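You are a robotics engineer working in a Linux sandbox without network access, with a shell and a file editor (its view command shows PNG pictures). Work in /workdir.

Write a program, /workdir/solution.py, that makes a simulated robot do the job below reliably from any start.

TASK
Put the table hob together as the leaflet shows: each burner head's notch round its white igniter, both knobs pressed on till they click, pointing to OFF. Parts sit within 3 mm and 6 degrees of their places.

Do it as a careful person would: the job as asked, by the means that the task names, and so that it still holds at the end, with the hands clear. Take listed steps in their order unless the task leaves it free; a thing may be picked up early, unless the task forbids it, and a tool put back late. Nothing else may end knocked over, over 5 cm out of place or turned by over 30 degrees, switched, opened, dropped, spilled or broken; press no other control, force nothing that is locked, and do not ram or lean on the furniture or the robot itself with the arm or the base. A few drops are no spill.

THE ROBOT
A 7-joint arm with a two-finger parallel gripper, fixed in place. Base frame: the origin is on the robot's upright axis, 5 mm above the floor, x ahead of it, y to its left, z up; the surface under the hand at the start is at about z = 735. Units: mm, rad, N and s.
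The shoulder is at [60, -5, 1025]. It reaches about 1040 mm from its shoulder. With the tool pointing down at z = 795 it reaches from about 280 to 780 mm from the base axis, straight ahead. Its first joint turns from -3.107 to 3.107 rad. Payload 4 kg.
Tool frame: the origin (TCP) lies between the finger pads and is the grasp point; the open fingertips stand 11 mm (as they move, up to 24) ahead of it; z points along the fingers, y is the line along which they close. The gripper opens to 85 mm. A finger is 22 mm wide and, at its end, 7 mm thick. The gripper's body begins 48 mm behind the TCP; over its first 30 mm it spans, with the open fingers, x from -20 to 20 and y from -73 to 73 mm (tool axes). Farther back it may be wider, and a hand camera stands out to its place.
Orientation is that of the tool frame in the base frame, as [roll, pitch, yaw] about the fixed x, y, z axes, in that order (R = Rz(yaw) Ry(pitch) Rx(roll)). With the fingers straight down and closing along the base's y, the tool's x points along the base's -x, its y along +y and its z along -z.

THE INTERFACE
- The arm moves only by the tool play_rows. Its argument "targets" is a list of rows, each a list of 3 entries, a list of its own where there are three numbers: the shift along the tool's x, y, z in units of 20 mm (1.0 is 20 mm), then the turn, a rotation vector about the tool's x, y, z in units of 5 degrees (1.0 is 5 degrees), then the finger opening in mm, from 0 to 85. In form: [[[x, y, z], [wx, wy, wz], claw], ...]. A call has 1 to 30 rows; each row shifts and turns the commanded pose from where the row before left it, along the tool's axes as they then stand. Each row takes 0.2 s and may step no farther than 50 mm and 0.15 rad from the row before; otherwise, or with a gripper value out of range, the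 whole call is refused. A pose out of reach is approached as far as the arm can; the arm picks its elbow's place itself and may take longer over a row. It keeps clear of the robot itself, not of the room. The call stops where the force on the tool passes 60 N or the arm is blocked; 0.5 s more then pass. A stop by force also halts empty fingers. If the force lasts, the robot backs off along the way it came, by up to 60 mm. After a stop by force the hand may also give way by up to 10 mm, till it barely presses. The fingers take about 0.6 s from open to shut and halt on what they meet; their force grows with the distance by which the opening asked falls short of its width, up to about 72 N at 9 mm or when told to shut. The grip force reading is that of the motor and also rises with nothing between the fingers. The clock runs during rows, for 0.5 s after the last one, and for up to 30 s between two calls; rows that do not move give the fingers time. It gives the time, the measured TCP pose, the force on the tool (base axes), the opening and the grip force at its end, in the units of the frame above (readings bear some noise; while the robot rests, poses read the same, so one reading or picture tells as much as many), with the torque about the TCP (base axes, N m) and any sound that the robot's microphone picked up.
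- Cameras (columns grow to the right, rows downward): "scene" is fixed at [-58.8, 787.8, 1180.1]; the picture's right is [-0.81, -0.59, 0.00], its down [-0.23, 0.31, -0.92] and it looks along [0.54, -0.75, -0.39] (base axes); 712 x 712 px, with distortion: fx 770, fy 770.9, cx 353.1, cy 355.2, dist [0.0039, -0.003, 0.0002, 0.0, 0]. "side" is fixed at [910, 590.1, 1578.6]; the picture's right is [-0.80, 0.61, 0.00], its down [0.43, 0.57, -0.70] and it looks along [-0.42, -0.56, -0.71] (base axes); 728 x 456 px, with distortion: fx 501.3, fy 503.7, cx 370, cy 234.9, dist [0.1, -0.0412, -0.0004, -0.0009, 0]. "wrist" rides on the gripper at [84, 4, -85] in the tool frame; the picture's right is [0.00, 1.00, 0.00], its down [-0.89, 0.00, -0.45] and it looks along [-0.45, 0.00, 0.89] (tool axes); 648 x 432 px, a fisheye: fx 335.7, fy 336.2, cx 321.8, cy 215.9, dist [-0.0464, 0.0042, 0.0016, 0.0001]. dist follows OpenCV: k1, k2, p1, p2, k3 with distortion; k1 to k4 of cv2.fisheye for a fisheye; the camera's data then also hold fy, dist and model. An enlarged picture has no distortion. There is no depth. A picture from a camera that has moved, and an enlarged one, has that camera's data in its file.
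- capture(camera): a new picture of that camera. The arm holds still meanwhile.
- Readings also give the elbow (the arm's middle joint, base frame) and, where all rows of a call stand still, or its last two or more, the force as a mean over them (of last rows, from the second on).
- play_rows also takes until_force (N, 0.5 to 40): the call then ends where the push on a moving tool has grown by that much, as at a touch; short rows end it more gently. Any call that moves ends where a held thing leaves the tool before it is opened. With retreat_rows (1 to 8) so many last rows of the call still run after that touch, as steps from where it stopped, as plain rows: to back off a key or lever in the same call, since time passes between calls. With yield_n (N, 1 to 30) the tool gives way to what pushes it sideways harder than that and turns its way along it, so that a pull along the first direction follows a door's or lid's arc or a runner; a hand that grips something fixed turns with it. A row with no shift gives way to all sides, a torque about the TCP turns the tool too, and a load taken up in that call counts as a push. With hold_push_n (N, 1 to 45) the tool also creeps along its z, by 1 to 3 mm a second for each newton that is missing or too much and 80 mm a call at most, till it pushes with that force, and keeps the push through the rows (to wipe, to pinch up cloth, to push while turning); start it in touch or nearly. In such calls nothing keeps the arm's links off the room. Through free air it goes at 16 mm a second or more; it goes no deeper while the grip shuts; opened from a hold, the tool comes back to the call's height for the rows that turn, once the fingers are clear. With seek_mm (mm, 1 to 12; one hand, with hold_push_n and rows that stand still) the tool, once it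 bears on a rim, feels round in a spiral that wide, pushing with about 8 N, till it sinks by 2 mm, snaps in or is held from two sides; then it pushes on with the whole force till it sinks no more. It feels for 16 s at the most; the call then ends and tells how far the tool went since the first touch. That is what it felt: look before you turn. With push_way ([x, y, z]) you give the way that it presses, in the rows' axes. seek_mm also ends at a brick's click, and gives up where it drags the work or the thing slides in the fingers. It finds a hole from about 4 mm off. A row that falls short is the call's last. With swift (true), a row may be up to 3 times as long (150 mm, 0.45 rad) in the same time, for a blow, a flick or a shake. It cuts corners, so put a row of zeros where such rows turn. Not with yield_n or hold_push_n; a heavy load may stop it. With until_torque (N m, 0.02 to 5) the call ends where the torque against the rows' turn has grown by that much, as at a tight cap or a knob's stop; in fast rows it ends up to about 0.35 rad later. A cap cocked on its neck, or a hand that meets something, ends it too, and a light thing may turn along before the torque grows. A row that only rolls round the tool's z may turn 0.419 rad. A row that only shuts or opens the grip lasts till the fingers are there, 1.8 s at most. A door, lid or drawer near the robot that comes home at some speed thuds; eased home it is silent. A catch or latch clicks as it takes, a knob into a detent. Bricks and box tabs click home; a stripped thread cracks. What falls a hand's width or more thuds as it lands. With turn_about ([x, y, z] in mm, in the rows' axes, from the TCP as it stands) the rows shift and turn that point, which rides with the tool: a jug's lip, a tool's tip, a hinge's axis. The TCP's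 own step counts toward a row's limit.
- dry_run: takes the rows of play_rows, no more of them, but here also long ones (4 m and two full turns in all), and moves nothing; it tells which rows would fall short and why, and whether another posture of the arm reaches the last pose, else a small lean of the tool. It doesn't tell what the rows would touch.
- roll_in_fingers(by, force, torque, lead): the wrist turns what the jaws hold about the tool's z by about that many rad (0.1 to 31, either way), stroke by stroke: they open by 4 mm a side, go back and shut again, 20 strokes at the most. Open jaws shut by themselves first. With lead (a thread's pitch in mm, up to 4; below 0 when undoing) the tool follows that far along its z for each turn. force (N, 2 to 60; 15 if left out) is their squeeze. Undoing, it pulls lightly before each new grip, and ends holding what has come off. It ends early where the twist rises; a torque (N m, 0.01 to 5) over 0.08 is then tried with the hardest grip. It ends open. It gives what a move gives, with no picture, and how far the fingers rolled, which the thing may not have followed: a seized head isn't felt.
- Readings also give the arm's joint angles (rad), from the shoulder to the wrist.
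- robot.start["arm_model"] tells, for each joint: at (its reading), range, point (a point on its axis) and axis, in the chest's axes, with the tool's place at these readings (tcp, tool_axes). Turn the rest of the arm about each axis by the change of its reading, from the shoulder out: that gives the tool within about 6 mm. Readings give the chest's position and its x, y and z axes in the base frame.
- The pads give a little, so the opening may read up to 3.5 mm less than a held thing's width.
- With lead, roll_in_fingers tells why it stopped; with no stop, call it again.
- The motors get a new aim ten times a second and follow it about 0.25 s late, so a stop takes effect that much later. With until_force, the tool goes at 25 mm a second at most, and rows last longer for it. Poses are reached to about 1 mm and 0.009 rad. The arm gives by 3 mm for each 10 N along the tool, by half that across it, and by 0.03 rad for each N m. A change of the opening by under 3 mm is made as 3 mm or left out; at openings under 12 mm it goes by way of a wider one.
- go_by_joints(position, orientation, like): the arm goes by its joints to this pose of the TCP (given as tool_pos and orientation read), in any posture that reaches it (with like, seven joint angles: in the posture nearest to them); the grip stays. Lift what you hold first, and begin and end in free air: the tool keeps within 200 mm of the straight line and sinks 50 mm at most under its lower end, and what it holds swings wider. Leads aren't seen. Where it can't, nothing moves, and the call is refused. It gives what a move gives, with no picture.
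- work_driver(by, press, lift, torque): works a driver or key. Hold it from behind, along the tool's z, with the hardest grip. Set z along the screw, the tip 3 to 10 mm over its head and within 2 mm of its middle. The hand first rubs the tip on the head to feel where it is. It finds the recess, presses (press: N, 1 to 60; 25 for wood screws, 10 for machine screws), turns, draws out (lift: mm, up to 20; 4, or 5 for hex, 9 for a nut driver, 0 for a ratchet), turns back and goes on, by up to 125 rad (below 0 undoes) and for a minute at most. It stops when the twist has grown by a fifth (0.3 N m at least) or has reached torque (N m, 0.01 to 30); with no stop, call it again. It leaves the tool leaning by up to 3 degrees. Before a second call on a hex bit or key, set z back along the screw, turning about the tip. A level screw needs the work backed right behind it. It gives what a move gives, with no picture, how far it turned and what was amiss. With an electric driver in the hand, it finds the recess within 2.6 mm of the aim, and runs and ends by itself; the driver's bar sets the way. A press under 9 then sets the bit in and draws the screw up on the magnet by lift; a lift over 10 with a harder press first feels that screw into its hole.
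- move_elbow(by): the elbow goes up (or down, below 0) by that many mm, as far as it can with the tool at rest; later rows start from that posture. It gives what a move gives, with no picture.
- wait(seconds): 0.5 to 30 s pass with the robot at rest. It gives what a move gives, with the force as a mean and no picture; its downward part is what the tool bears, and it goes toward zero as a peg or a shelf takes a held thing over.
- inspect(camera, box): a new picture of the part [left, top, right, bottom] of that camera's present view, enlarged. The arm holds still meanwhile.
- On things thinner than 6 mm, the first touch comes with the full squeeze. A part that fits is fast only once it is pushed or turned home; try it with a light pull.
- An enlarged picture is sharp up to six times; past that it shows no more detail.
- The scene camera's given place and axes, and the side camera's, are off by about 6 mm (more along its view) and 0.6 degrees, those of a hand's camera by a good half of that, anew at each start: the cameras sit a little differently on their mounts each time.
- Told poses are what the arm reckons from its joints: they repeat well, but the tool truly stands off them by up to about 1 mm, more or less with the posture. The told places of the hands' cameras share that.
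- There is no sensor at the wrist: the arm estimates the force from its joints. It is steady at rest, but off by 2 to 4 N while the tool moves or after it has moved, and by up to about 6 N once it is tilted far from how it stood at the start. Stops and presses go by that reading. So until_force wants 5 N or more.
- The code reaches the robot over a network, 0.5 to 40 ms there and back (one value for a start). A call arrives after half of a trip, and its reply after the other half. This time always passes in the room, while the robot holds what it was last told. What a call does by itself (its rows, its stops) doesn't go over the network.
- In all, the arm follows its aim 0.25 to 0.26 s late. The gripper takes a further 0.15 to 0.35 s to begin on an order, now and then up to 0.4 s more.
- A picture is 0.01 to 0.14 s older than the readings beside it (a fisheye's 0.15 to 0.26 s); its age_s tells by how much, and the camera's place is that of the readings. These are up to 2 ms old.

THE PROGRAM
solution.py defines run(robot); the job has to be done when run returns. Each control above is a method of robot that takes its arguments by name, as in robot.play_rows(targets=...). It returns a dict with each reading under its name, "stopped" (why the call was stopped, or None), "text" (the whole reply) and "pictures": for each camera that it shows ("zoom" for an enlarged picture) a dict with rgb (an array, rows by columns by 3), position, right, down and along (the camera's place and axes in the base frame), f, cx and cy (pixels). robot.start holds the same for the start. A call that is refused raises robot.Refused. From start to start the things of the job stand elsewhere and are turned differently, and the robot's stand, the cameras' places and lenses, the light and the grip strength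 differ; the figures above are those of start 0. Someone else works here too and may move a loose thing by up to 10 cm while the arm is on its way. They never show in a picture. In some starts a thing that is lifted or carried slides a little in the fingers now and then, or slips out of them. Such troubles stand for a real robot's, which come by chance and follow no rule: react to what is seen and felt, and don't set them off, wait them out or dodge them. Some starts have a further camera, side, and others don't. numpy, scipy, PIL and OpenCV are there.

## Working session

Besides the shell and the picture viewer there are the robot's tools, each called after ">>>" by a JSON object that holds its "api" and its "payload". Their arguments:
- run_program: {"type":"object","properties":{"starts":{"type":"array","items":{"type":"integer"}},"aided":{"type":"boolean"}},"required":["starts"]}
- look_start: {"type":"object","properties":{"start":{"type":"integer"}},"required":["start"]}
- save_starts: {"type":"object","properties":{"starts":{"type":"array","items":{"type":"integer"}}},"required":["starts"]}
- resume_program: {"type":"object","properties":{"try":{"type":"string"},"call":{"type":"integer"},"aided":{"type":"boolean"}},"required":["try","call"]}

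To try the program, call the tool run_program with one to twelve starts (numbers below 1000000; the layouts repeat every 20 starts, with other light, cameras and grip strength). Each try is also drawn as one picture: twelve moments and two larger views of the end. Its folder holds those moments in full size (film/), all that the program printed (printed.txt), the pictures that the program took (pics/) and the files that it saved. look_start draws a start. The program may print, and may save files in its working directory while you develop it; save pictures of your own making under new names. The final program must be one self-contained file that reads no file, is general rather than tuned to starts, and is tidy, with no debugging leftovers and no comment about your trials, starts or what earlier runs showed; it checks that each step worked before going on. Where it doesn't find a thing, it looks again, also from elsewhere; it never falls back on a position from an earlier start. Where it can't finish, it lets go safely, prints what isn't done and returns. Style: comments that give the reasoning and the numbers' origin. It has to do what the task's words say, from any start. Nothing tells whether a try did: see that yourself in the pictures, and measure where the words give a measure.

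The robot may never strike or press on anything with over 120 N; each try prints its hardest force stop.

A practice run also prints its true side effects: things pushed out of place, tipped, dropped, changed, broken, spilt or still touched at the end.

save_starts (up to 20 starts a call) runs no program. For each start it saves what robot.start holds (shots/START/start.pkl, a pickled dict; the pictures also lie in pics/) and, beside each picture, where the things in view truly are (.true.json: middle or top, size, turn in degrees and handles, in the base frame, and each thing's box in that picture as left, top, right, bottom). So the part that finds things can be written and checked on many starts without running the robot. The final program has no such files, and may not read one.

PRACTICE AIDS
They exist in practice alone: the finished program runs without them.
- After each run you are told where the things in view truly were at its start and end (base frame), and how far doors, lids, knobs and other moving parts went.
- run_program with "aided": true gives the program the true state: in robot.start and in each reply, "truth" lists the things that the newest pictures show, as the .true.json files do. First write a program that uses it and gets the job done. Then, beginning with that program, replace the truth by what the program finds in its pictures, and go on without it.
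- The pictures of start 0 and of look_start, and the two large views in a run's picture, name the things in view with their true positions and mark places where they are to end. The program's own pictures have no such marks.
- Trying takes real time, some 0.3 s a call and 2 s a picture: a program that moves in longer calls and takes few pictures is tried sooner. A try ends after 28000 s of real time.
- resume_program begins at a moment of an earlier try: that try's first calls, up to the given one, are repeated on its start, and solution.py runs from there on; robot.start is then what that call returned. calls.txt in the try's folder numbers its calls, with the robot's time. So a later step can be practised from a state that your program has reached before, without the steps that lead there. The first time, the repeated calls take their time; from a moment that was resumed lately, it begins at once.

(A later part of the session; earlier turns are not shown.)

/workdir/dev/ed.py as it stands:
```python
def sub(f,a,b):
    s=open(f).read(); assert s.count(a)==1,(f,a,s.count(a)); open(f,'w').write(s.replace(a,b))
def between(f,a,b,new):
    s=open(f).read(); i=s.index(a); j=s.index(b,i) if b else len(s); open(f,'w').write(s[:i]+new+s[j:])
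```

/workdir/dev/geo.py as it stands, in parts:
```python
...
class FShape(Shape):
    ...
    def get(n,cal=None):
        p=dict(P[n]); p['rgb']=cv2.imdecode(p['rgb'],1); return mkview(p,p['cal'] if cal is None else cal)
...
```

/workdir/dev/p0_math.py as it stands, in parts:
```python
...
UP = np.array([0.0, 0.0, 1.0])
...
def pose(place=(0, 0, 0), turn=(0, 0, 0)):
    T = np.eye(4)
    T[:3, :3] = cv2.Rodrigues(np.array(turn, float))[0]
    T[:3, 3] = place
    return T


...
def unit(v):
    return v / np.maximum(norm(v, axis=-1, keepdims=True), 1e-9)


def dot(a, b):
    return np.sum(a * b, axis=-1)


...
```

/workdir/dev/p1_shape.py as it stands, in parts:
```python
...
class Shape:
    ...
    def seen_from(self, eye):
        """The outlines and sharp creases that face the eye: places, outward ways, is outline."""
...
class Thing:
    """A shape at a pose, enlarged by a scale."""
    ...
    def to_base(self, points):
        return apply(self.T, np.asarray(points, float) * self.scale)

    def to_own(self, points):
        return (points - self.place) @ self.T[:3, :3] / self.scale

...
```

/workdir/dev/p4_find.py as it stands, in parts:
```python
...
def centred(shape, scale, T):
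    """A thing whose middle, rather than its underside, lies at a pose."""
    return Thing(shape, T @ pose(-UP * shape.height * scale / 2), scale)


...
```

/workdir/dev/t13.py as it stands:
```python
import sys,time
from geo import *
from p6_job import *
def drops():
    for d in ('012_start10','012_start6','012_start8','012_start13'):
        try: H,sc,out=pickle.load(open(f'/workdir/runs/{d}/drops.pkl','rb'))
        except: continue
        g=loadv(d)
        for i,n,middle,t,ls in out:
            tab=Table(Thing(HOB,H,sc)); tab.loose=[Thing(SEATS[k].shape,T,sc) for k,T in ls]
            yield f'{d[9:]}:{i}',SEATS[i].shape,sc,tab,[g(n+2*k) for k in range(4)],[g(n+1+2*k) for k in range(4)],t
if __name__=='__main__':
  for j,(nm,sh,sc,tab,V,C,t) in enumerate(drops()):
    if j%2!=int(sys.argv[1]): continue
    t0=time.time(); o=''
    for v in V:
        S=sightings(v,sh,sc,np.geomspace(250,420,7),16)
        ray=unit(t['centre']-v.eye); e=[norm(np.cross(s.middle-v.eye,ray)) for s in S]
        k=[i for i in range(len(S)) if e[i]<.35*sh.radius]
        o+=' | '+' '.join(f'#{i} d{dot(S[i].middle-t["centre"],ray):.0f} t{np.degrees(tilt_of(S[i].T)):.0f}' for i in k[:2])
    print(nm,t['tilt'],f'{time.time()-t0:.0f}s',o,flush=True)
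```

```bash
cd /workdir/dev; python3 - <<'EOF'
from ed import *
F='p4_find.py'
between(F,'ATTITUDES = ',None,'''def centred(shape, scale, T):
    """A thing whose middle, rather than its underside, lies at a pose."""
    return Thing(shape, T @ pose(-UP * shape.height * scale / 2), scale)


@lru_cache(maxsize=None)
def stencils(shape):
    """A shape's edges in many attitudes, 10 pixels in radius, as mixtures of 60 patterns."""
    attitudes = [pose(turn=turn) for turn in Rotation.random(1200, random_state=0).as_rotvec()]
    # Seen edge-on, a part looks like any straight edge.
    attitudes = [T for T in attitudes if abs(T[2, 2]) > 0.25]
    drawn = []
    for T in attitudes:
        thing = centred(shape, 10 / shape.radius, T)
        own, out, _ = shape.seen_from(thing.to_own(-1e4 * UP))
        columns, rows = (3 * thing.to_base(own)[:, :2] + 43.5).astype(int).T
        angle = 2 * np.arctan2(out @ T[1, :3], out @ T[0, :3])
        fine = np.zeros((87, 87, 2), np.float32)
        fine[rows, columns] = np.column_stack([np.cos(angle), np.sin(angle)])
        drawn.append(unit(cv2.GaussianBlur(fine, (0, 0), 1.8)[1::3, 1::3].ravel()))
    patterns = np.linalg.svd(drawn, full_matrices=False)[2][:60]
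    return attitudes, patterns @ np.transpose(drawn), patterns.reshape(-1, 29, 29, 2)


def sightings(view, shape, scale, distances, count):
    """The likeliest poses of a part that may lie any way up; two at most for each spot."""
    attitudes, mixtures, patterns = stencils(shape)
    xx, xy, yy, _ = np.moveaxis(view.tensor, -1, 0)
    ways = np.dstack([xx - yy, 2 * xy]) / (xx + yy + FA * view.faint ** 2)[..., None]
    lens, peaks = view.picture, []
    for distance in distances:
        shrink = 10 * distance / (shape.radius * scale * lens["f"])
        field = cv2.resize(ways.astype(np.float32), None, None, shrink, shrink, cv2.INTER_AREA)
        clutter = np.sqrt(cv2.blur(dot(field, field), (25, 25)) + CL * shrink ** 2)
        field = np.pad(field, ((14, 14), (14, 14), (0, 0)))
        shares = np.dstack([cv2.matchTemplate(field, pattern, cv2.TM_CCORR) for pattern in patterns])
        score = np.array([(row @ mixtures).max(1) for row in shares]) / clutter
        for row, column in np.argwhere(score == cv2.dilate(score, np.ones((11, 11)))):
            pixel = (np.array([column, row]) + 0.5) / shrink - 0.5
            ray = np.append((pixel - (lens["cx"], lens["cy"])) / lens["f"], 1)
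            T = pose(ray * distance, np.cross(UP, unit(ray))) @ attitudes[(shares[row, column] @ mixtures).argmax()]
            peaks.append((score[row, column], ray, centred(shape, scale, view.camera @ T)))
    found, rays = [], []
    for _, ray, thing in sorted(peaks, key=lambda peak: -peak[0]):
        if len(found) < count and sum(norm(ray - other) * max(distances) < shape.radius for other in rays) < 2:
            rays.append(ray)
            found.append(thing)
    return found
import os
FA=float(os.environ.get('FA',4));CL=float(os.environ.get('CL',.1))
''')
EOF
export OMP_NUM_THREADS=1 OPENBLAS_NUM_THREADS=1; python3 t13.py 0 > /tmp/a 2>&1 & python3 t13.py 1 > /tmp/b 2>&1; wait; cat /tmp/a /tmp/b
```

```text
10:2 110 6s  |  |  |  | 
10:4 167 5s  | #2 d-2 t152 #4 d-30 t160 | #2 d-0 t151 #3 d-31 t147 | #2 d-7 t132 #5 d26 t154 | #2 d-9 t143 #3 d22 t166
10:9 132 16s  |  |  | #0 d-20 t132 #3 d11 t133 | 
10:7 23 3s  | #0 d13 t19 #1 d-16 t18 | #2 d11 t31 #3 d37 t20 | #0 d16 t27 #1 d-8 t26 | #1 d15 t91 #2 d-14 t29
6:5 165 10s  | #2 d2 t155 #3 d-29 t134 | #0 d3 t162 #1 d-25 t165 | #1 d-25 t137 #2 d4 t171 | #0 d-10 t158 #1 d-40 t152
6:1 4 3s  | #2 d-8 t0 #3 d22 t111 | #0 d6 t17 #1 d-19 t10 | #0 d2 t38 #1 d-24 t52 | #2 d-1 t1 #3 d29 t11
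8:8 0 16s  | #2 d-13 t10 #3 d-39 t157 | #5 d5 t11 |  | #0 d-15 t11 #2 d-43 t4
8:7 23 2s  | #0 d20 t99 #1 d-10 t97 | #0 d32 t129 #1 d3 t128 | #0 d10 t138 #1 d41 t146 | #0 d-10 t95 #1 d18 t94
10:3 90 10s  |  |  |  | 
10:8 90 17s  | #6 d85 t36 #8 d121 t37 |  |  | 
10:0 3 3s  | #0 d12 t174 #1 d-13 t10 | #0 d-6 t14 #1 d22 t16 | #0 d-7 t69 #1 d22 t115 | #0 d-15 t47 #1 d12 t36
6:2 176 6s  | #2 d-21 t163 #4 d7 t32 | #3 d2 t21 #5 d34 t12 | #1 d12 t21 #4 d47 t18 | #3 d-27 t18 #5 d1 t32
6:8 0 17s  | #3 d-14 t13 #13 d14 t31 | #6 d6 t11 #14 d-24 t11 |  | #5 d-11 t31 #13 d-41 t31
6:7 11 3s  | #2 d51 t136 #3 d3 t4 | #1 d25 t122 #3 d52 t127 | #2 d-29 t29 #3 d-5 t133 | #3 d-5 t133 #4 d19 t134
8:1 15 2s  | #0 d-13 t8 #1 d15 t2 | #0 d-4 t25 #1 d17 t143 | #0 d-19 t15 #1 d5 t40 | #2 d-1 t13 #3 d-28 t21
13:5 -1 6s  |  |  |  | 
```

```bash
cd /workdir/dev && ls -la && wc -l p*.py && cat build.py log.py drop.py ed.py geo.py
```

```text
total 248
drwxr-xr-x 2 agent agent  4096 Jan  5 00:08 .
drwxr-xr-x 7 agent agent  4096 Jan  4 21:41 ..
-rw-r--r-- 1 agent agent  3715 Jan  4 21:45 base.py
-rw-r--r-- 1 agent agent   344 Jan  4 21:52 build.py
-rw-r--r-- 1 agent agent  2352 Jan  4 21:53 collect.py
-rw-r--r-- 1 agent agent  2058 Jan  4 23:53 drop.py
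-rw-r--r-- 1 agent agent   239 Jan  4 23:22 ed.py
-rw-r--r-- 1 agent agent  1081 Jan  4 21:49 g1.py
-rw-r--r-- 1 agent agent  1800 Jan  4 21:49 g2.py
-rw-r--r-- 1 agent agent  2672 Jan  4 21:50 g3.py
-rw-r--r-- 1 agent agent  1877 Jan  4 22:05 g4.py
-rw-r--r-- 1 agent agent  1425 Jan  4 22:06 g5.py
-rw-r--r-- 1 agent agent   975 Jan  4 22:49 g6.py
-rw-r--r-- 1 agent agent  1193 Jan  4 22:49 g7.py
-rw-r--r-- 1 agent agent  1868 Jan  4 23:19 g8.py
-rw-r--r-- 1 agent agent  3264 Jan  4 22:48 geo.py
-rw-r--r-- 1 agent agent   323 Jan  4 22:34 head.py
-rw-r--r-- 1 agent agent  5819 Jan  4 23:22 log.py
-rw-r--r-- 1 agent agent   314 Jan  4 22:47 ov.py
-rw-r--r-- 1 agent agent  1626 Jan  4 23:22 p0_math.py
-rw-r--r-- 1 agent agent  9081 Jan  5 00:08 p1_shape.py
-rw-r--r-- 1 agent agent  5859 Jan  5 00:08 p2_kit.py
-rw-r--r-- 1 agent agent  8371 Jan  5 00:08 p3_view.py
-rw-r--r-- 1 agent agent  9100 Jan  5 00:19 p4_find.py
-rw-r--r-- 1 agent agent  7782 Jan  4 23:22 p5_arm.py
-rw-r--r-- 1 agent agent 24425 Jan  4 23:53 p6_job.py
-rw-r--r-- 1 agent agent 20146 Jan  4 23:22 p6_old.txt
-rw-r--r-- 1 agent agent  1216 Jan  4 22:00 probe.py
-rw-r--r-- 1 agent agent  1224 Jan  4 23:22 rep.py
-rw-r--r-- 1 agent agent   994 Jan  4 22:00 t1.py
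-rw-r--r-- 1 agent agent  1585 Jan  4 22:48 t10.py
-rw-r--r-- 1 agent agent  2213 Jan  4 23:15 t11.py
-rw-r--r-- 1 agent agent   656 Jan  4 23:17 t12.py
-rw-r--r-- 1 agent agent  1051 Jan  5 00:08 t13.py
-rw-r--r-- 1 agent agent   653 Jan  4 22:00 t2.py
-rw-r--r-- 1 agent agent   695 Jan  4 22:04 t3.py
-rw-r--r-- 1 agent agent  1184 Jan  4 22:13 t4.py
-rw-r--r-- 1 agent agent   507 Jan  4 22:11 t5.py
-rw-r--r-- 1 agent agent   971 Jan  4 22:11 t6.py
-rw-r--r-- 1 agent agent  1434 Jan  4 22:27 t7.py
-rw-r--r-- 1 agent agent   388 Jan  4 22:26 t8.py
-rw-r--r-- 1 agent agent   675 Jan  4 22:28 t9.py
-rw-r--r-- 1 agent agent  1397 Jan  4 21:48 tri.py
   68 p0_math.py
  205 p1_shape.py
  132 p2_kit.py
  179 p3_view.py
  170 p4_find.py
  166 p5_arm.py
  494 p6_job.py
   20 probe.py
 1434 total
import sys
out=open('/workdir/dev/head.py').read() if len(sys.argv)>1 and 'p6_job.py' in sys.argv else ''
for f in ['p0_math.py','p1_shape.py','p2_kit.py','p3_view.py','p4_find.py','p5_arm.py']+sys.argv[1:]:
    s=open('/workdir/dev/'+f).read()
    out+=s.split('#<<<\n')[-1]
open('/workdir/solution.py','w').write(out)
compile(out,'s','exec')
#<<<


# ===== development logging (not part of the final program) =====
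import time, traceback, pickle
np.set_printoptions(suppress=True, precision=1, linewidth=220)
_run = run; _F = None; _S = dict(truth=[], n=0, ims=[], views=[])
def L(*a): print(*a, file=_F, flush=True)
_NAMES = {DISH: 'drip dish', SUPPORT: 'pan support', KNOB: 'hob knob', LARGE_HEAD: 'large burner head', SMALL_HEAD: 'small burner head', LARGE_CAP: 'large burner cap', SMALL_CAP: 'small burner cap', HOB: 'table hob', FITTINGS: 'table hob'}
def _d(A, B): return np.r_[(inv(B) @ A)[:3, 3], np.degrees(turn_of(inv(B) @ A))]
def _vs(th):
    ts = [t for t in _S['truth'] if t['name'] == _NAMES[th.shape]]
    o = f'{_NAMES[th.shape]} {th.middle} y{np.degrees(yaw_of(th.T)):.0f} t{np.degrees(tilt_of(th.T)):.1f}'
    if ts:
        t = min(ts, key=lambda t: norm(th.middle - t['centre'])); o += f" | err {th.middle - t['centre']} y{t['yaw']} t{t['tilt']}"
    return o
def _draw(v, th, others, txt):
    im = cv2.resize(v.picture['rgb'][:, :, ::-1], (480, 480), interpolation=cv2.INTER_AREA); k = 480 / np.array(v.tone.shape[1::-1])
    m = Match(v, th, others, 0.35)
    if len(m.own):
        for p, q in zip(m.pixels, m.pull(np.zeros(len(m.own)))[1]):
            cv2.circle(im, tuple(int(a) for a in np.round(((p + .5) * k - .5) * 8)), 7, (0, 255, 0) if q > .4 else (0, 0, 255), -1, cv2.LINE_AA, 3)
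    n = len(_S['ims']); _S['ims'].append(1); cv2.putText(im, f'{n} {txt}', (3, 15), 0, .5, (255, 0, 255), 1); cv2.imwrite(f'ov{n:03d}.jpg', im); return n
_agreement = agreement
def agreement(thing, views, others=(), blur=0.35):
    import sys
    a = _agreement(thing, views, others, blur); f = sys._getframe(1)
    while f.f_code.co_name[0] == '<' and f.f_code.co_name != '<lambda>': f = f.f_back
    who = f.f_code.co_name
    if who not in ('<lambda>', 'scan'):
        quiet = who in ('locate', 'refresh') and a > .5 and views[0].picture['f'] < 800 or who == 'measure_hob' and a > .5 or who == 'in_hand' and 'slid' in __import__('linecache').getline(f.f_code.co_filename, f.f_lineno)
        if not quiet: L(f'  see[{who}] ov{_draw(views[-1], thing, others, f"{who} {a:.2f}")} v{views[-1].n} a={a:.2f}', _vs(thing))
    return a
def _wrap(cls, name, post=None, pre=None):
    f = getattr(cls, name)
    def g(self, *a, **k):
        if pre: pre(self, *a, **k)
        r = f(self, *a, **k)
        if post: post(self, r, *a, **k)
        return r
    setattr(cls, name, g)
def _look(self, v, *a, **k):
    v.n = len(_S['views']); p = dict(v.picture, rgb=cv2.imencode('.jpg', v.picture['rgb'], [1, 97])[1], tool=self.T.copy(), width=self.width, cal=self.mount_error, truth=_S['truth']); _S['views'].append(p)
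_wrap(Arm, 'look', _look)
_wrap(Arm, 'go', lambda s, r, goal, step=40, within=3, **k: (s.off(goal) > within) and L('    off', _d(s.T, goal), s.angles if s.off(goal) > 5 else ''))
_wrap(Table, 'add', lambda s, r, th: L('  add', _vs(th)))
_wrap(Job, 'pick', pre=lambda s, seat: L(f'== {seat.name} call {_S["n"]} t={time.time() - _S["t0"]:.0f}'))
def _plan(s, r, part, seat):
    A = part.T @ r.hold; B = s.table.seat_pose(seat) @ spin(r.turn) @ r.hold
    L(f'  plan w{r.width:.0f} pitch {np.degrees(np.pi - tilt_of(r.hold)):.0f} roll {s.arm.posture(A)[6]:.1f} {s.arm.posture(B)[6]:.1f} strain {s.arm.strain(A):.1f} {s.arm.strain(B):.1f} crowd {s.crowding(A, r.width, part):.1f} {s.crowding(B, r.width, part):.1f}')
_wrap(Job, 'plan', _plan)
_wrap(Job, 'in_hand', lambda s, r, shape, plan: L('  slid(part frame)', _d(plan.hold @ inv(r.hold), np.eye(4))))
_wrap(Table, 'mark_fitted', lambda s, r, seat, views: L('  seated', r, seat.name, _d(s.fitted[seat].T, s.seat_pose(seat)) if r else ''))
_wrap(Job, 'hunt', pre=lambda s, shape, place: L(f'  HUNT v{len(_S["views"])} call {_S["n"]}', place), post=lambda s, r, shape, place: L('  TRUE', [(t['centre'], t['tilt']) for t in _S['truth'] if t['name'] == _NAMES[shape]]))
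_wrap(Job, 'carry', lambda s, r, plan, seat: L('  goal shift', (r[1] - s.table.seat_pose(seat))[:2, 3]))
_wrap(Table, 'follow_hob', lambda s, r, guess, *a: L('  hob moved', r, _d(s.hob.T, guess)))
_wrap(Job, 'lower', lambda s, r, goal: L('  lowered', _d(s.arm.T, goal)))
def run(robot):
    global _F
    _F = open('log.txt', 'w'); _S['t0'] = time.time()
    def mk(nm, f):
        def g(**k):
            r = f(**k); _S['n'] += 1
            if nm in ('inspect', 'capture'): _S['truth'] = r.get('truth', [])
            else:
                extra = {a: b for a, b in r.items() if a not in robot.start and a not in ('truth', 'mean force') and 'joints allow' not in a}
                tw = abs(r['joint angles'][2]) > 1
                if tw != _S.get('tw', False) or nm == 'go_by_joints': L(f'    #{_S["n"]} {nm} twist', r['joint angles'], r['tool_pos'])
                _S['tw'] = tw
                opts = {a: b for a, b in k.items() if a != 'targets'}
                w = abs(r['width'] - _S.get('w', 85)) > .6; _S['w'] = r['width']
                if r['stopped'] or extra or w or (nm == 'play_rows' and opts) or norm(r['ft_force']) > 7:
                    L(f'    #{_S["n"]} {nm} {opts} z={r["tool_pos"][2]} F={r["ft_force"]} w={r["width"]} g={r["finger_force"]}', r['stopped'] or '', extra or '')
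                if r['stopped'] or 'seek_mm' in opts: L('      TEXT', [l for l in r['text'].split('\n') if l.split(':')[0] not in r][:4].__repr__()[:500])
            return r
        return g
    for nm in ('inspect', 'capture', 'play_rows', 'wait', 'go_by_joints', 'move_elbow'): setattr(robot, nm, mk(nm, getattr(robot, nm)))
    import builtins
    globals()['print'] = lambda *a, **k: (builtins.print(*a, **k), k or builtins.print('!!', *a, file=_F))
    try: _run(robot)
    except Exception: print(traceback.format_exc())
    pickle.dump(_S['views'], open('v.pkl', 'wb')); L('end', time.time() - _S['t0'])
#<<<


# ===== harness: tumble parts and record views =====
def _drops(self):
    arm, table = self.arm, self.table
    rng = np.random.default_rng(int(abs(table.hob.place[0]) * 10))
    self.survey(); out = []
    for i in (2, 3, 4, 5, 8, 9, int(rng.integers(2)), 6 + int(rng.integers(2))):
        seat = SEATS[i]
        try:
            self.straighten()
            plan = self.pick(seat); arm.go(raised(arm.T, 25), 6)
            side = np.sign(seat.place[0]); r = seat.shape.radius
            y = {2: 50, 3: 50, 4: -25, 5: -25, 8: -95, 9: -95}.get(i, -30)
            kind = rng.integers(3) if r < 40 else 0
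            x = side * (179 + rng.uniform(0.1, 0.7) * r) if kind == 0 else side * (150 if kind == 1 else 240)
            if r > 40: x, y = side * rng.uniform(100, 200), rng.uniform(-80, 30)
            goal = table.hob.T @ spin(plan.turn, np.array([x, y, 60]) * self.scale) @ plan.hold
            if kind: goal = hand_down(arm.bearing(goal[:3, 3]), 1.1, goal[:3, 3])
            self.travel(goal); arm.rest()
            self.load = None; arm.set_fingers(85); arm.rest()
            middle = np.append(arm.T[:2, 3], table.top + 40); n = len(_S['views'])
            arm.go(raised(arm.T, 60))
            for k in range(4):
                self.look_from_above(middle, 330, 170, 0.45 * (table.hob.T @ spin((k + 0.5) * np.pi / 2))[:2, 0])
                ts = [t for t in _S['truth'] if t['name'] == _NAMES[seat.shape]]
                t = min(ts, key=lambda t: norm(middle - t['centre'])) if ts else dict(centre=middle, tilt=-1)
                arm.look(np.array(t['centre']), r + 20)
            L('DROP', i, n, middle.round(), t['centre'], t['tilt'])
            out.append((i, n, middle, t, [(SEATS.index(next(s for s in SEATS if s.shape is o.shape)), o.T) for o in table.loose]))
            table.fitted[seat] = Thing(seat.shape, pose(np.array(t['centre']) - UP * 60), self.scale)
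        except Trouble as e:
            print(e); self.let_go()
    pickle.dump((table.hob.T, self.scale, out), open('drops.pkl', 'wb'))
Job.run = _drops
def sub(f,a,b):
    s=open(f).read(); assert s.count(a)==1,(f,a,s.count(a)); open(f,'w').write(s.replace(a,b))
def between(f,a,b,new):
    s=open(f).read(); i=s.index(a); j=s.index(b,i) if b else len(s); open(f,'w').write(s[:i]+new+s[j:])
"""dev: fit arbitrary parameters (dimensions included)"""
from p3_view import *
import pickle
np.set_printoptions(suppress=True,precision=2,linewidth=200)
def mkview(p,cal=np.eye(4)):
    v=View(p,camera_pose(p)@cal,Thing(hand_shape(p['width']),p['tool'])); v.told=camera_pose(p); return v
class FShape(Shape):
    memo=None
    def count(s,l):
        i=FShape.i; FShape.i+=1
        if i>=len(FShape.memo): FShape.memo.append(Shape.count(s,l))
        return FShape.memo[i]
def allpts(th,eye):
    place,tangent,a,b,r=np.split(th.shape.edges,[3,6,9,12],axis=1)
    out=unit(np.cross(tangent,unit(th.to_own(eye)-place))); out*=np.sign(dot(out,a+b))[:,None]
    return place+r*out
def gfit(model,P,sig,blurs):
    """model(P)-> list of (view,camera,thing)"""
    FShape.memo=[]
    def M(P): FShape.i=0; return model(P)
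    keys=[k for k in P if sig.get(k,0)>0]; P=dict(P); P0=dict(P); S=np.array([sig[k] for k in keys])
    for blur in blurs:
        L=M(P); ms=[];idx=[]
        for v,c,th in L:
            v.camera=c; m=Match(v,th,(),blur); ms.append(m)
            A=allpts(th,v.eye); d={tuple(np.round(a,6)):i for i,a in enumerate(A)}
            idx.append([d[tuple(np.round(a,6))] for a in m.own])
        J=[np.zeros((len(m.own),len(keys))) for m in ms]
        for j,k in enumerate(keys):
            Q=dict(P);Q[k]+=1e-3*S[j]
            for i,(v,c,th) in enumerate(M(Q)):
                if len(idx[i]): J[i][:,j]=dot(through_lens(v.picture,apply(inv(c),th.to_base(allpts(th,v.eye)[idx[i]])))-ms[i].pixels,ms[i].normals).clip(-1,1)/1e-3
        x=np.zeros(len(keys)); x0=np.array([P[k]-P0[k] for k in keys])/S
        for it in range(10):
            A=np.eye(len(keys));b=-x0
            for m,j in zip(ms,J):
                if not len(m.own): continue
                t,w=m.pull(j@x); w=w/(m.blur*1.5)**2; A=A+j.T@(j*w[:,None]); b=b+j.T@(w*t)
            x=np.linalg.solve(A,b)
        for j,k in enumerate(keys): P[k]+=x[j]*S[j]
    L=M(P)
    for v,c,th in L: v.camera=c
    return P,L
def draw(v,things,size=480,others=()):
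    im=cv2.resize(v.picture['rgb'][:,:,::-1],(size,size),interpolation=cv2.INTER_AREA if size<648 else cv2.INTER_CUBIC);k=size/648
    for th in things:
        m=Match(v,th,others,0.35)
        if not len(m.own): continue
        w=m.pull(np.zeros(len(m.own)))[1]
        for p,q in zip(m.pixels,w): cv2.circle(im,tuple(int(a) for a in np.round(((p+.5)*k-.5)*8)),7,(0,255,0) if q>.4 else (0,0,255),-1,cv2.LINE_AA,3)
    return im
def sheet(ims,n,name):
    ims=list(ims)+[ims[0]*0]*(-len(ims)%n)
    cv2.imwrite('/workdir/pics/'+name,np.vstack([np.hstack(ims[i:i+n]) for i in range(0,len(ims),n)]))
def P6(P,n): return pose([P[n+a] for a in 'xyz'],[P[n+a] for a in 'uvw'])
def add6(P,sig,n,t,r):
    for a in 'xyz': P[n+a]=0.;sig[n+a]=t
    for a in 'uvw': P[n+a]=0.;sig[n+a]=r
import glob
def load(d):
    o=pickle.load(open(d+'/views.pkl','rb'))
    for k,p in o.items():
        if isinstance(p,dict) and 'rgb' in p and p['rgb'].ndim<3: p['rgb']=cv2.imdecode(p['rgb'],1)
    return o
def loadv(d):
    P=pickle.load(open(glob.glob('/workdir/runs/'+d)[-1]+'/v.pkl','rb'))
    def get(n,cal=None):
        p=dict(P[n]); p['rgb']=cv2.imdecode(p['rgb'],1); return mkview(p,p['cal'] if cal is None else cal)
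    return get
```

```bash
cd /workdir/dev && cat p0_math.py p1_shape.py p2_kit.py
```

```text
from collections import namedtuple
from contextlib import suppress
from functools import lru_cache

import cv2
import numpy as np
from numpy.linalg import inv, norm
from scipy.linalg import block_diag
from scipy.spatial import ConvexHull
from scipy.spatial.transform import Rotation

UP = np.array([0.0, 0.0, 1.0])


class Trouble(Exception):
    """A step did not work; the message says what was seen or felt."""


# ---------------------------------------------------------------------------
# Poses are 4 x 4 matrices; lengths are in mm and angles in rad.
# ---------------------------------------------------------------------------

def pose(place=(0, 0, 0), turn=(0, 0, 0)):
    T = np.eye(4)
    T[:3, :3] = cv2.Rodrigues(np.array(turn, float))[0]
    T[:3, 3] = place
    return T


def spin(yaw, place=(0, 0, 0)):
    return pose(place, (0, 0, yaw))


def apply(T, points):
    return np.asarray(points, float) @ T[:3, :3].T + T[:3, 3]


def raised(T, by):
    return pose(UP * by) @ T


def turn_of(T):
    return Rotation.from_matrix(T[:3, :3]).as_rotvec()


def yaw_of(T):
    return np.arctan2(T[1, 0], T[0, 0])


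def tilt_of(T):
    return np.arccos(np.clip(T[2, 2], -1, 1))


def wrap(angle, period=2 * np.pi):
    return (angle + period / 2) % period - period / 2


def unit(v):
    return v / np.maximum(norm(v, axis=-1, keepdims=True), 1e-9)


def dot(a, b):
    return np.sum(a * b, axis=-1)


def hand_down(yaw, pitch=0.0, place=(0, 0, 0)):
    """Fingers down, camera side toward yaw; pitch swings the fingers that way."""
    return spin(yaw, place) @ pose(turn=(np.pi, 0, 0)) @ pose(turn=(0, pitch, 0))
from p0_math import *
#<<<


# ---------------------------------------------------------------------------
# Shapes: the edges that a thing shows and the solids with which it hides others
# ---------------------------------------------------------------------------

class Shape:
    """Edge samples (place, tangent, the two faces' normals, rounding) and solids."""

    def __init__(self, step, period=0.0, black=False):
        self.step = step    # spacing of the samples
        self.period = period    # the turn after which it looks the same; 0 if it is round
        self.black = black      # darker than whatever lies behind it
        self.edges = np.zeros((0, 13))
        self.tubes = []     # (x, y, inner radius, outer radius, bottom, top)
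        self.boxes = []     # (pose of the middle, half sizes)
        self.rings = []     # (radius, height) of the round edges

    @property
    def radius(self):
        return max(r for r, _ in self.rings)

    @property
    def height(self):
        return max([z for _, z in self.rings] + [T[2, 3] + half[2] for T, half in self.boxes])

    def count(self, length):
        return max(2, int(length / self.step))

    def add(self, places, tangent, face_a, face_b, rounding):
        columns = np.broadcast_arrays(places, tangent, face_a, face_b)
        rows = np.column_stack([*columns, np.full(len(places), rounding)])
        self.edges = np.vstack([self.edges, rows])

    def line(self, a, b, face_a=UP, face_b=UP, rounding=0.0):
        a, b = np.array(a, float), np.array(b, float)
        n = self.count(norm(b - a))
        self.add(a + np.outer((np.arange(n) + 0.5) / n, b - a), unit(b - a), face_a, face_b, rounding)

    def outline(self, corners, face=UP):
        for a, b in zip(corners, corners[1:]):
            self.line(a, b, face, face)

    def bore(self, radius):
        """The mouth of a hole in the underside."""
        turns = np.linspace(0, 2 * np.pi, max(9, self.count(np.pi * radius)))
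        self.outline([apply(spin(turn), (radius, 0, 0)) for turn in turns], -UP)

    def box(self, low, high, rounding=0.0, at=np.eye(4)):
        half = (np.array(high) - low) / 2
        T = at @ pose(low + half)
        self.boxes.append((T, half))
        axes, core = T[:3, :3].T, half - rounding
        for i, j, k in ((0, 1, 2), (1, 2, 0), (2, 0, 1)):
            for a, b in ((1, 1), (1, -1), (-1, 1), (-1, -1)):
                middle = T[:3, 3] + a * core[j] * axes[j] + b * core[k] * axes[k]
                self.line(middle - core[i] * axes[i], middle + core[i] * axes[i],
                          a * axes[j], b * axes[k], rounding)

    def lathe(self, profile, x=0.0, y=0.0):
        """A turned body; the profile (r, z[, rounding]) runs out, up and in again."""
        rz = np.array([p[:2] for p in profile], float)
        faces = unit(np.diff(rz, axis=0)[:, ::-1] * [1, -1])
        self.rings.extend(rz[1:-1])
        for corner, a, b in zip(profile[1:-1], faces, faces[1:]):
            rounding = corner[2] if len(corner) > 2 else 0.0
            r, z = corner[:2] - rounding * (a + b) / (1 + a @ b)
            t = np.linspace(0, 2 * np.pi, max(12, self.count(2 * np.pi * r)), endpoint=False)
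            out = np.column_stack([np.cos(t), np.sin(t), 0 * t])
            self.add(out * r + [x, y, z], np.cross(UP, out),
                     a[0] * out + a[1] * UP, b[0] * out + b[1] * UP, rounding)
        walls = [(a, b) for a, b in zip(rz, rz[1:]) if a[1] != b[1]]
        for a, b in walls:
            if a[0] == b[0] and b[1] > a[1]:
                # A cylinder's sides are four upright edges, rounded by its whole radius.
                for quarter in range(4):
                    axes = spin(quarter * np.pi / 2 + 0.1)[:3, :3].T
                    self.line((x, y, a[1]), (x, y, b[1]), axes[0], axes[1], a[0])
        levels = np.unique(rz[:, 1])
        for bottom, top in zip(levels, levels[1:]):
            z = (bottom + top) / 2
            radii = sorted(a[0] + (b[0] - a[0]) * (z - a[1]) / (b[1] - a[1])
                           for a, b in walls if (a[1] - z) * (b[1] - z) < 0)
            self.tubes.append((x, y, radii[0] if len(radii) > 1 else -9.0, radii[-1], bottom, top))

    def hides(self, points, eye, grow):
        """Which points' lines of sight pass through the solids, grown by a margin."""
        sight = eye - points + 1e-6
        hidden = np.zeros(len(points), bool)
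        for T, half in self.boxes:
            p, d = (points - T[:3, 3]) @ T[:3, :3], sight @ T[:3, :3]
            a, b = (-half - grow - p) / d, (half + grow - p) / d
            enter, leave = np.minimum(a, b).max(1), np.maximum(a, b).min(1)
            hidden |= np.maximum(enter, 0) < np.minimum(leave, 1)
        flat = dot(sight[:, :2], sight[:, :2])
        for x, y, inner, outer, bottom, top in self.tubes:
            if top - bottom + 2 * grow <= 0:
                continue
            ends = (np.array([[bottom - grow], [top + grow]]) - points[:, 2]) / sight[:, 2]
            enter, leave = np.maximum(ends.min(0), 0), np.minimum(ends.max(0), 1)
            p = points[:, :2] - (x, y)
            along = dot(p, sight[:, :2])
            t = np.array([np.clip(-along / flat, enter, leave), enter, leave])
            r = np.sqrt(np.abs(dot(p, p) + 2 * along * t + flat * t * t))
            hidden |= (enter < leave) & (r[0] < outer + grow) & (r.max(0) > inner - grow)
        return hidden

    def seen_from(self, eye):
        """The outlines and sharp creases that face the eye: places, outward ways, is outline."""
        place, tangent, a, b, rounding = np.split(self.edges, [3, 6, 9, 12], axis=1)
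        sight = unit(eye - place)
        sees_a, sees_b = dot(a, sight) > 0, dot(b, sight) > 0
        shown = (sees_a != sees_b) | (sees_a & (rounding[:, 0] == 0))
        out = unit(np.cross(tangent, sight))
        out[dot(out, a + b) < 0] *= -1
        place = place + rounding * out
        # The solids have sharp corners, which stand 0.42 radii proud of a rounded edge.
        proud = place + 0.42 * np.minimum(rounding, 4) * out
        shown[shown] = ~self.hides(proud[shown], eye, -0.35)
        return place[shown], out[shown], (sees_a != sees_b)[shown]

    def distance(self, points):
        """From each point to the nearest solid."""
        gaps = [norm(np.maximum(np.abs((points - T[:3, 3]) @ T[:3, :3]) - half, 0), axis=1)
                for T, half in self.boxes]
        for x, y, inner, outer, bottom, top in self.tubes:
            r, z = norm(points[:, :2] - (x, y), axis=1), points[:, 2]
            gaps.append(np.hypot(r - np.clip(r, inner, outer), z - np.clip(z, bottom, top)))
        return np.min(gaps, axis=0)


class Thing:
    """A shape at a pose, enlarged by a scale."""

    def __init__(self, shape, T, scale=1.0):
        self.shape, self.T, self.scale = shape, T, scale

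    @property
    def place(self):
        return self.T[:3, 3]

    @property
    def radius(self):
        return self.shape.radius * self.scale

    @property
    def middle(self):
        return self.to_base(UP * self.shape.height / 2)

    @property
    def points(self):
        return self.to_base(self.shape.edges[:, :3])

    def to_base(self, points):
        return apply(self.T, np.asarray(points, float) * self.scale)

    def to_own(self, points):
        return (points - self.place) @ self.T[:3, :3] / self.scale

    def at(self, T):
        return Thing(self.shape, T, self.scale)

    def changed(self, by):
        """Shifted (0:3) and turned (3:6) in its own axes, and enlarged (6)."""
        return Thing(self.shape, self.T @ pose(by[:3], by[3:6]), self.scale * (1 + by[6]))

    def hides(self, points, eye, grow):
        return self.shape.hides(self.to_own(points), self.to_own(eye), grow)

    def distance(self, points):
        return self.shape.distance(self.to_own(points)) * self.scale


def fingertip(width):
    """How far the tips stand ahead of the TCP: 11 mm open, 24 mm shut, on 57.5 mm links."""
    return np.sqrt(57.5 ** 2 - (width / 2 - 5.5) ** 2) - 33.0


@lru_cache(maxsize=None)
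def hand_shape(width):
    """Pads, fingers, links and palm of the gripper, in the tool frame."""
    shape, y, tip = Shape(7.0), width / 2, fingertip(width)
    link = pose((0, 12.7, -76.6), (-np.arcsin((y - 5.5) / 57.5), 0, 0))
    for side in (np.eye(4), spin(np.pi)):
        shape.box((-11, y, tip - 37.3), (11, y + 7, tip), at=side)
        shape.box((-8, y + 6, tip - 40), (8, y + 13, tip - 6), at=side)
        shape.box((-14, y + 1, tip - 50), (14, y + 30, tip - 31), at=side)
        shape.box((-20, -6, 0), (20, 30, 57.5), at=side @ link)
    shape.box((-38, -62, -140), (38, 62, -68))
    return shape


def open_pads():
    """The open pads' sharp edges: their tips are rounded off, and their backs are covered."""
    shape = Shape(1.0)
    for side in (np.eye(4), spin(np.pi)):
        shape.box((-11, 42.55, -26.3), (11, 49.05, 11), at=side)
    x, y, z = shape.edges[:, :3].T
    shape.edges = shape.edges[(z < 6) & ((x > 10.9) | (np.abs(y) < 42.6))]
    return shape


OPEN_PADS = open_pads()
from p1_shape import *
#<<<


# ---------------------------------------------------------------------------
# The kit. Sizes are measured from close-up pictures and hold for a hob that is
# 360 mm long; the kit's actual scale is measured on the hob.
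# The hob's frame lies on its top between the burners, x to the right and y to
# the back. A part's frame lies in its underside, its notch or mark toward y.
# ---------------------------------------------------------------------------

HOB_HEIGHT = 58.0
HOB_MIDDLE = (0, -40, 0)    # of its burners and spindles
BURNER_X = 88.0
SPINDLE_X, SPINDLE_Y = 40.0, -111.0
BOARD = 8.0     # thickness of the boards on which most parts lie


def hob_shape(with_body):
    shape = Shape(2.5)
    for side, igniter in ((-1, 25.2), (1, 19.2)):
        x = side * BURNER_X
        shape.lathe([(0, 0), (31, 0), (31, 6), (29, 8), (9, 8), (9, 21.2), (7.2, 23), (0, 23)], x)
        shape.lathe([(0, 8), (2.45, 8), (2.45, 21.7, 0.8), (0, 21.7)], x, igniter)
        shape.lathe([(0, 0), (7.9, 0), (7.9, 3, 0.6), (3, 3), (3, 15), (2, 16), (0, 16)],
                    side * SPINDLE_X, SPINDLE_Y)
    if with_body:
        shape.step = 8.0
        shape.box((-179, -137.5, -50), (179, 82, 0), 5.0)
    return shape


def dish_shape():
    shape = Shape(3.5)
    shape.lathe([(31.9, 0), (62, 1.9), (62, 14.3), (59.4, 14.3), (59.1, 4.1), (31.9, 2.2), (31.9, 0)])
    return shape


def head_shape(radius):
    shape = Shape(2.0, 2 * np.pi)
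    shape.lathe([(9.5, 0), (radius + 0.7, 0), (radius + 0.7, 12), (radius, 12.7), (radius, 19.5),
                 (13.9, 19.5), (13.9, 24.5), (12.4, 26), (9.5, 26), (9.5, 0)])
    x, y = shape.edges[:, :2].T
    shape.edges = shape.edges[(np.abs(x) > 4.75) | (y < radius - 6)]
    shape.bore(10.2)
    shape.step = 0.7    # densely, since the notch alone tells the head's turn
    notch = [(-4.75, radius - 0.5), (-4.75, radius - 6), (4.75, radius - 6), (4.75, radius - 0.5)]
    shape.outline([(*corner, 19.5) for corner in notch])
    shape.outline([(*corner, 0) for corner in notch], -UP)
    shape.step = 1.5
    for side in (-1, 1):
        shape.line((side * 4.75, radius + 0.25, 0), (side * 4.75, radius + 0.25, 12), (0, 1, 0), (0, 1, 0))
    return shape


def cap_shape(radius):
    shape = Shape(1.5, black=True)
    shape.lathe([(0, 0), (radius, 0), (radius, 8.7), (0, 11.5)])
    shape.bore(15.1)
    return shape


def support_shape():
    shape = Shape(3.5, np.pi / 2, black=True)
    shape.lathe([(64.2, 0), (71.2, 0), (71.2, 11, 0.1), (64.2, 11, 0.1), (64.2, 0), (71.2, 0)])
    for quarter in range(4):
        diagonal = spin((quarter + 0.5) * np.pi / 2)
        shape.box((24.2, -3.7, 45.5), (71.5, 3.7, 57), 1.5, diagonal)
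        shape.box((64.4, -3.7, 11), (71.5, 3.7, 47), 1.5, diagonal)
    return shape


def knob_shape():
    shape = Shape(1.5, 2 * np.pi, black=True)
    shape.lathe([(0, 0), (17, 0), (17, 14, 0.6), (0, 14)])
    shape.bore(3.7)
    shape.box((-5.9, -16.5, 10), (5.9, 16.5, 24.9), 3.4)
    shape.step = 0.7    # densely, since the white mark alone tells the ridge's ends apart
    mark = [(x, y, 24.9) for x, y in ((-1.6, 0.8), (1.6, 0.8), (1.6, 14.3), (-1.6, 14.3))]
    shape.outline(mark + mark[:1])
    return shape


HOB = hob_shape(True)
FITTINGS = hob_shape(False)     # for fine fits: the body's rounded edges show too vaguely
DISH, SUPPORT, KNOB = dish_shape(), support_shape(), knob_shape()
LARGE_HEAD, SMALL_HEAD = head_shape(27.5), head_shape(21.5)
LARGE_CAP, SMALL_CAP = cap_shape(29.0), cap_shape(23.0)

# entry: how far over its seat a part first meets its guide.
# guide: the seat of the part that centres it, if the hob itself doesn't.
Seat = namedtuple("Seat", "name shape place entry guide")


def leaflet_steps():
    """The seats in the leaflet's order: dishes, heads, caps, pan supports, knobs."""
    sides = []
    for side, way, size, head, cap in (("left", -1, "large", LARGE_HEAD, LARGE_CAP),
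                                       ("right", 1, "small", SMALL_HEAD, SMALL_CAP)):
        x = way * BURNER_X
        dish = Seat(f"{side} drip dish", DISH, (x, 0, 0), 23, None)
        head = Seat(f"{size} burner head", head, (x, 0, 8), 15, None)
        sides.append([dish, head, Seat(f"{size} burner cap", cap, (x, 0, 27.5), 6.5, head),
                      Seat(f"{side} pan support", SUPPORT, (x, 0, 0), 14, dish),
                      Seat(f"{side} knob", KNOB, (way * SPINDLE_X, SPINDLE_Y, 3), 13, None)])
    return [seat for pair in zip(*sides) for seat in pair]


SEATS = leaflet_steps()

# tips: where the fingertips' middle goes; yaw: the hand's camera side; cost: against its use.
Grip = namedtuple("Grip", "tips yaw width cost")


def grips_of(shape):
    """The ways to take a part, in its own frame."""
    quarter = np.pi / 2
    all_round = np.arange(24) * np.pi / 12
    if shape is DISH:       # wider than the hand opens, so by its wall
        return [Grip(apply(spin(yaw), (60.5, 0, 5)), yaw + side, 5, 0)
                for yaw in all_round for side in (-quarter, quarter)]
    if shape is SUPPORT:    # by an arm's inner end, near the centre of weight and over the cap
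        return [Grip(apply(spin(yaw), (37, 0, 42)), yaw + side, 7.4, cost)
                for yaw in all_round[3::6] for side, cost in ((np.pi, 0), (0, 1))]
    if shape is KNOB:       # best by its ridge: that squares it, and the tips bear on its body
        return ([Grip(UP * 15, yaw, 12, 0) for yaw in (-quarter, quarter)]
                + [Grip(UP * 6, yaw, 34, 3) for yaw in all_round])
    if shape in (LARGE_CAP, SMALL_CAP):
        return [Grip(UP * 1.5, yaw, 2 * shape.radius, 0) for yaw in all_round]
    # A head: no finger may cover the notch, and the camera should see it.
    return [Grip(UP * 4, yaw, 2 * shape.radius, 0.5 - 0.5 * np.sin(yaw))
            for yaw in all_round if abs(np.sin(yaw)) > 0.7]
```

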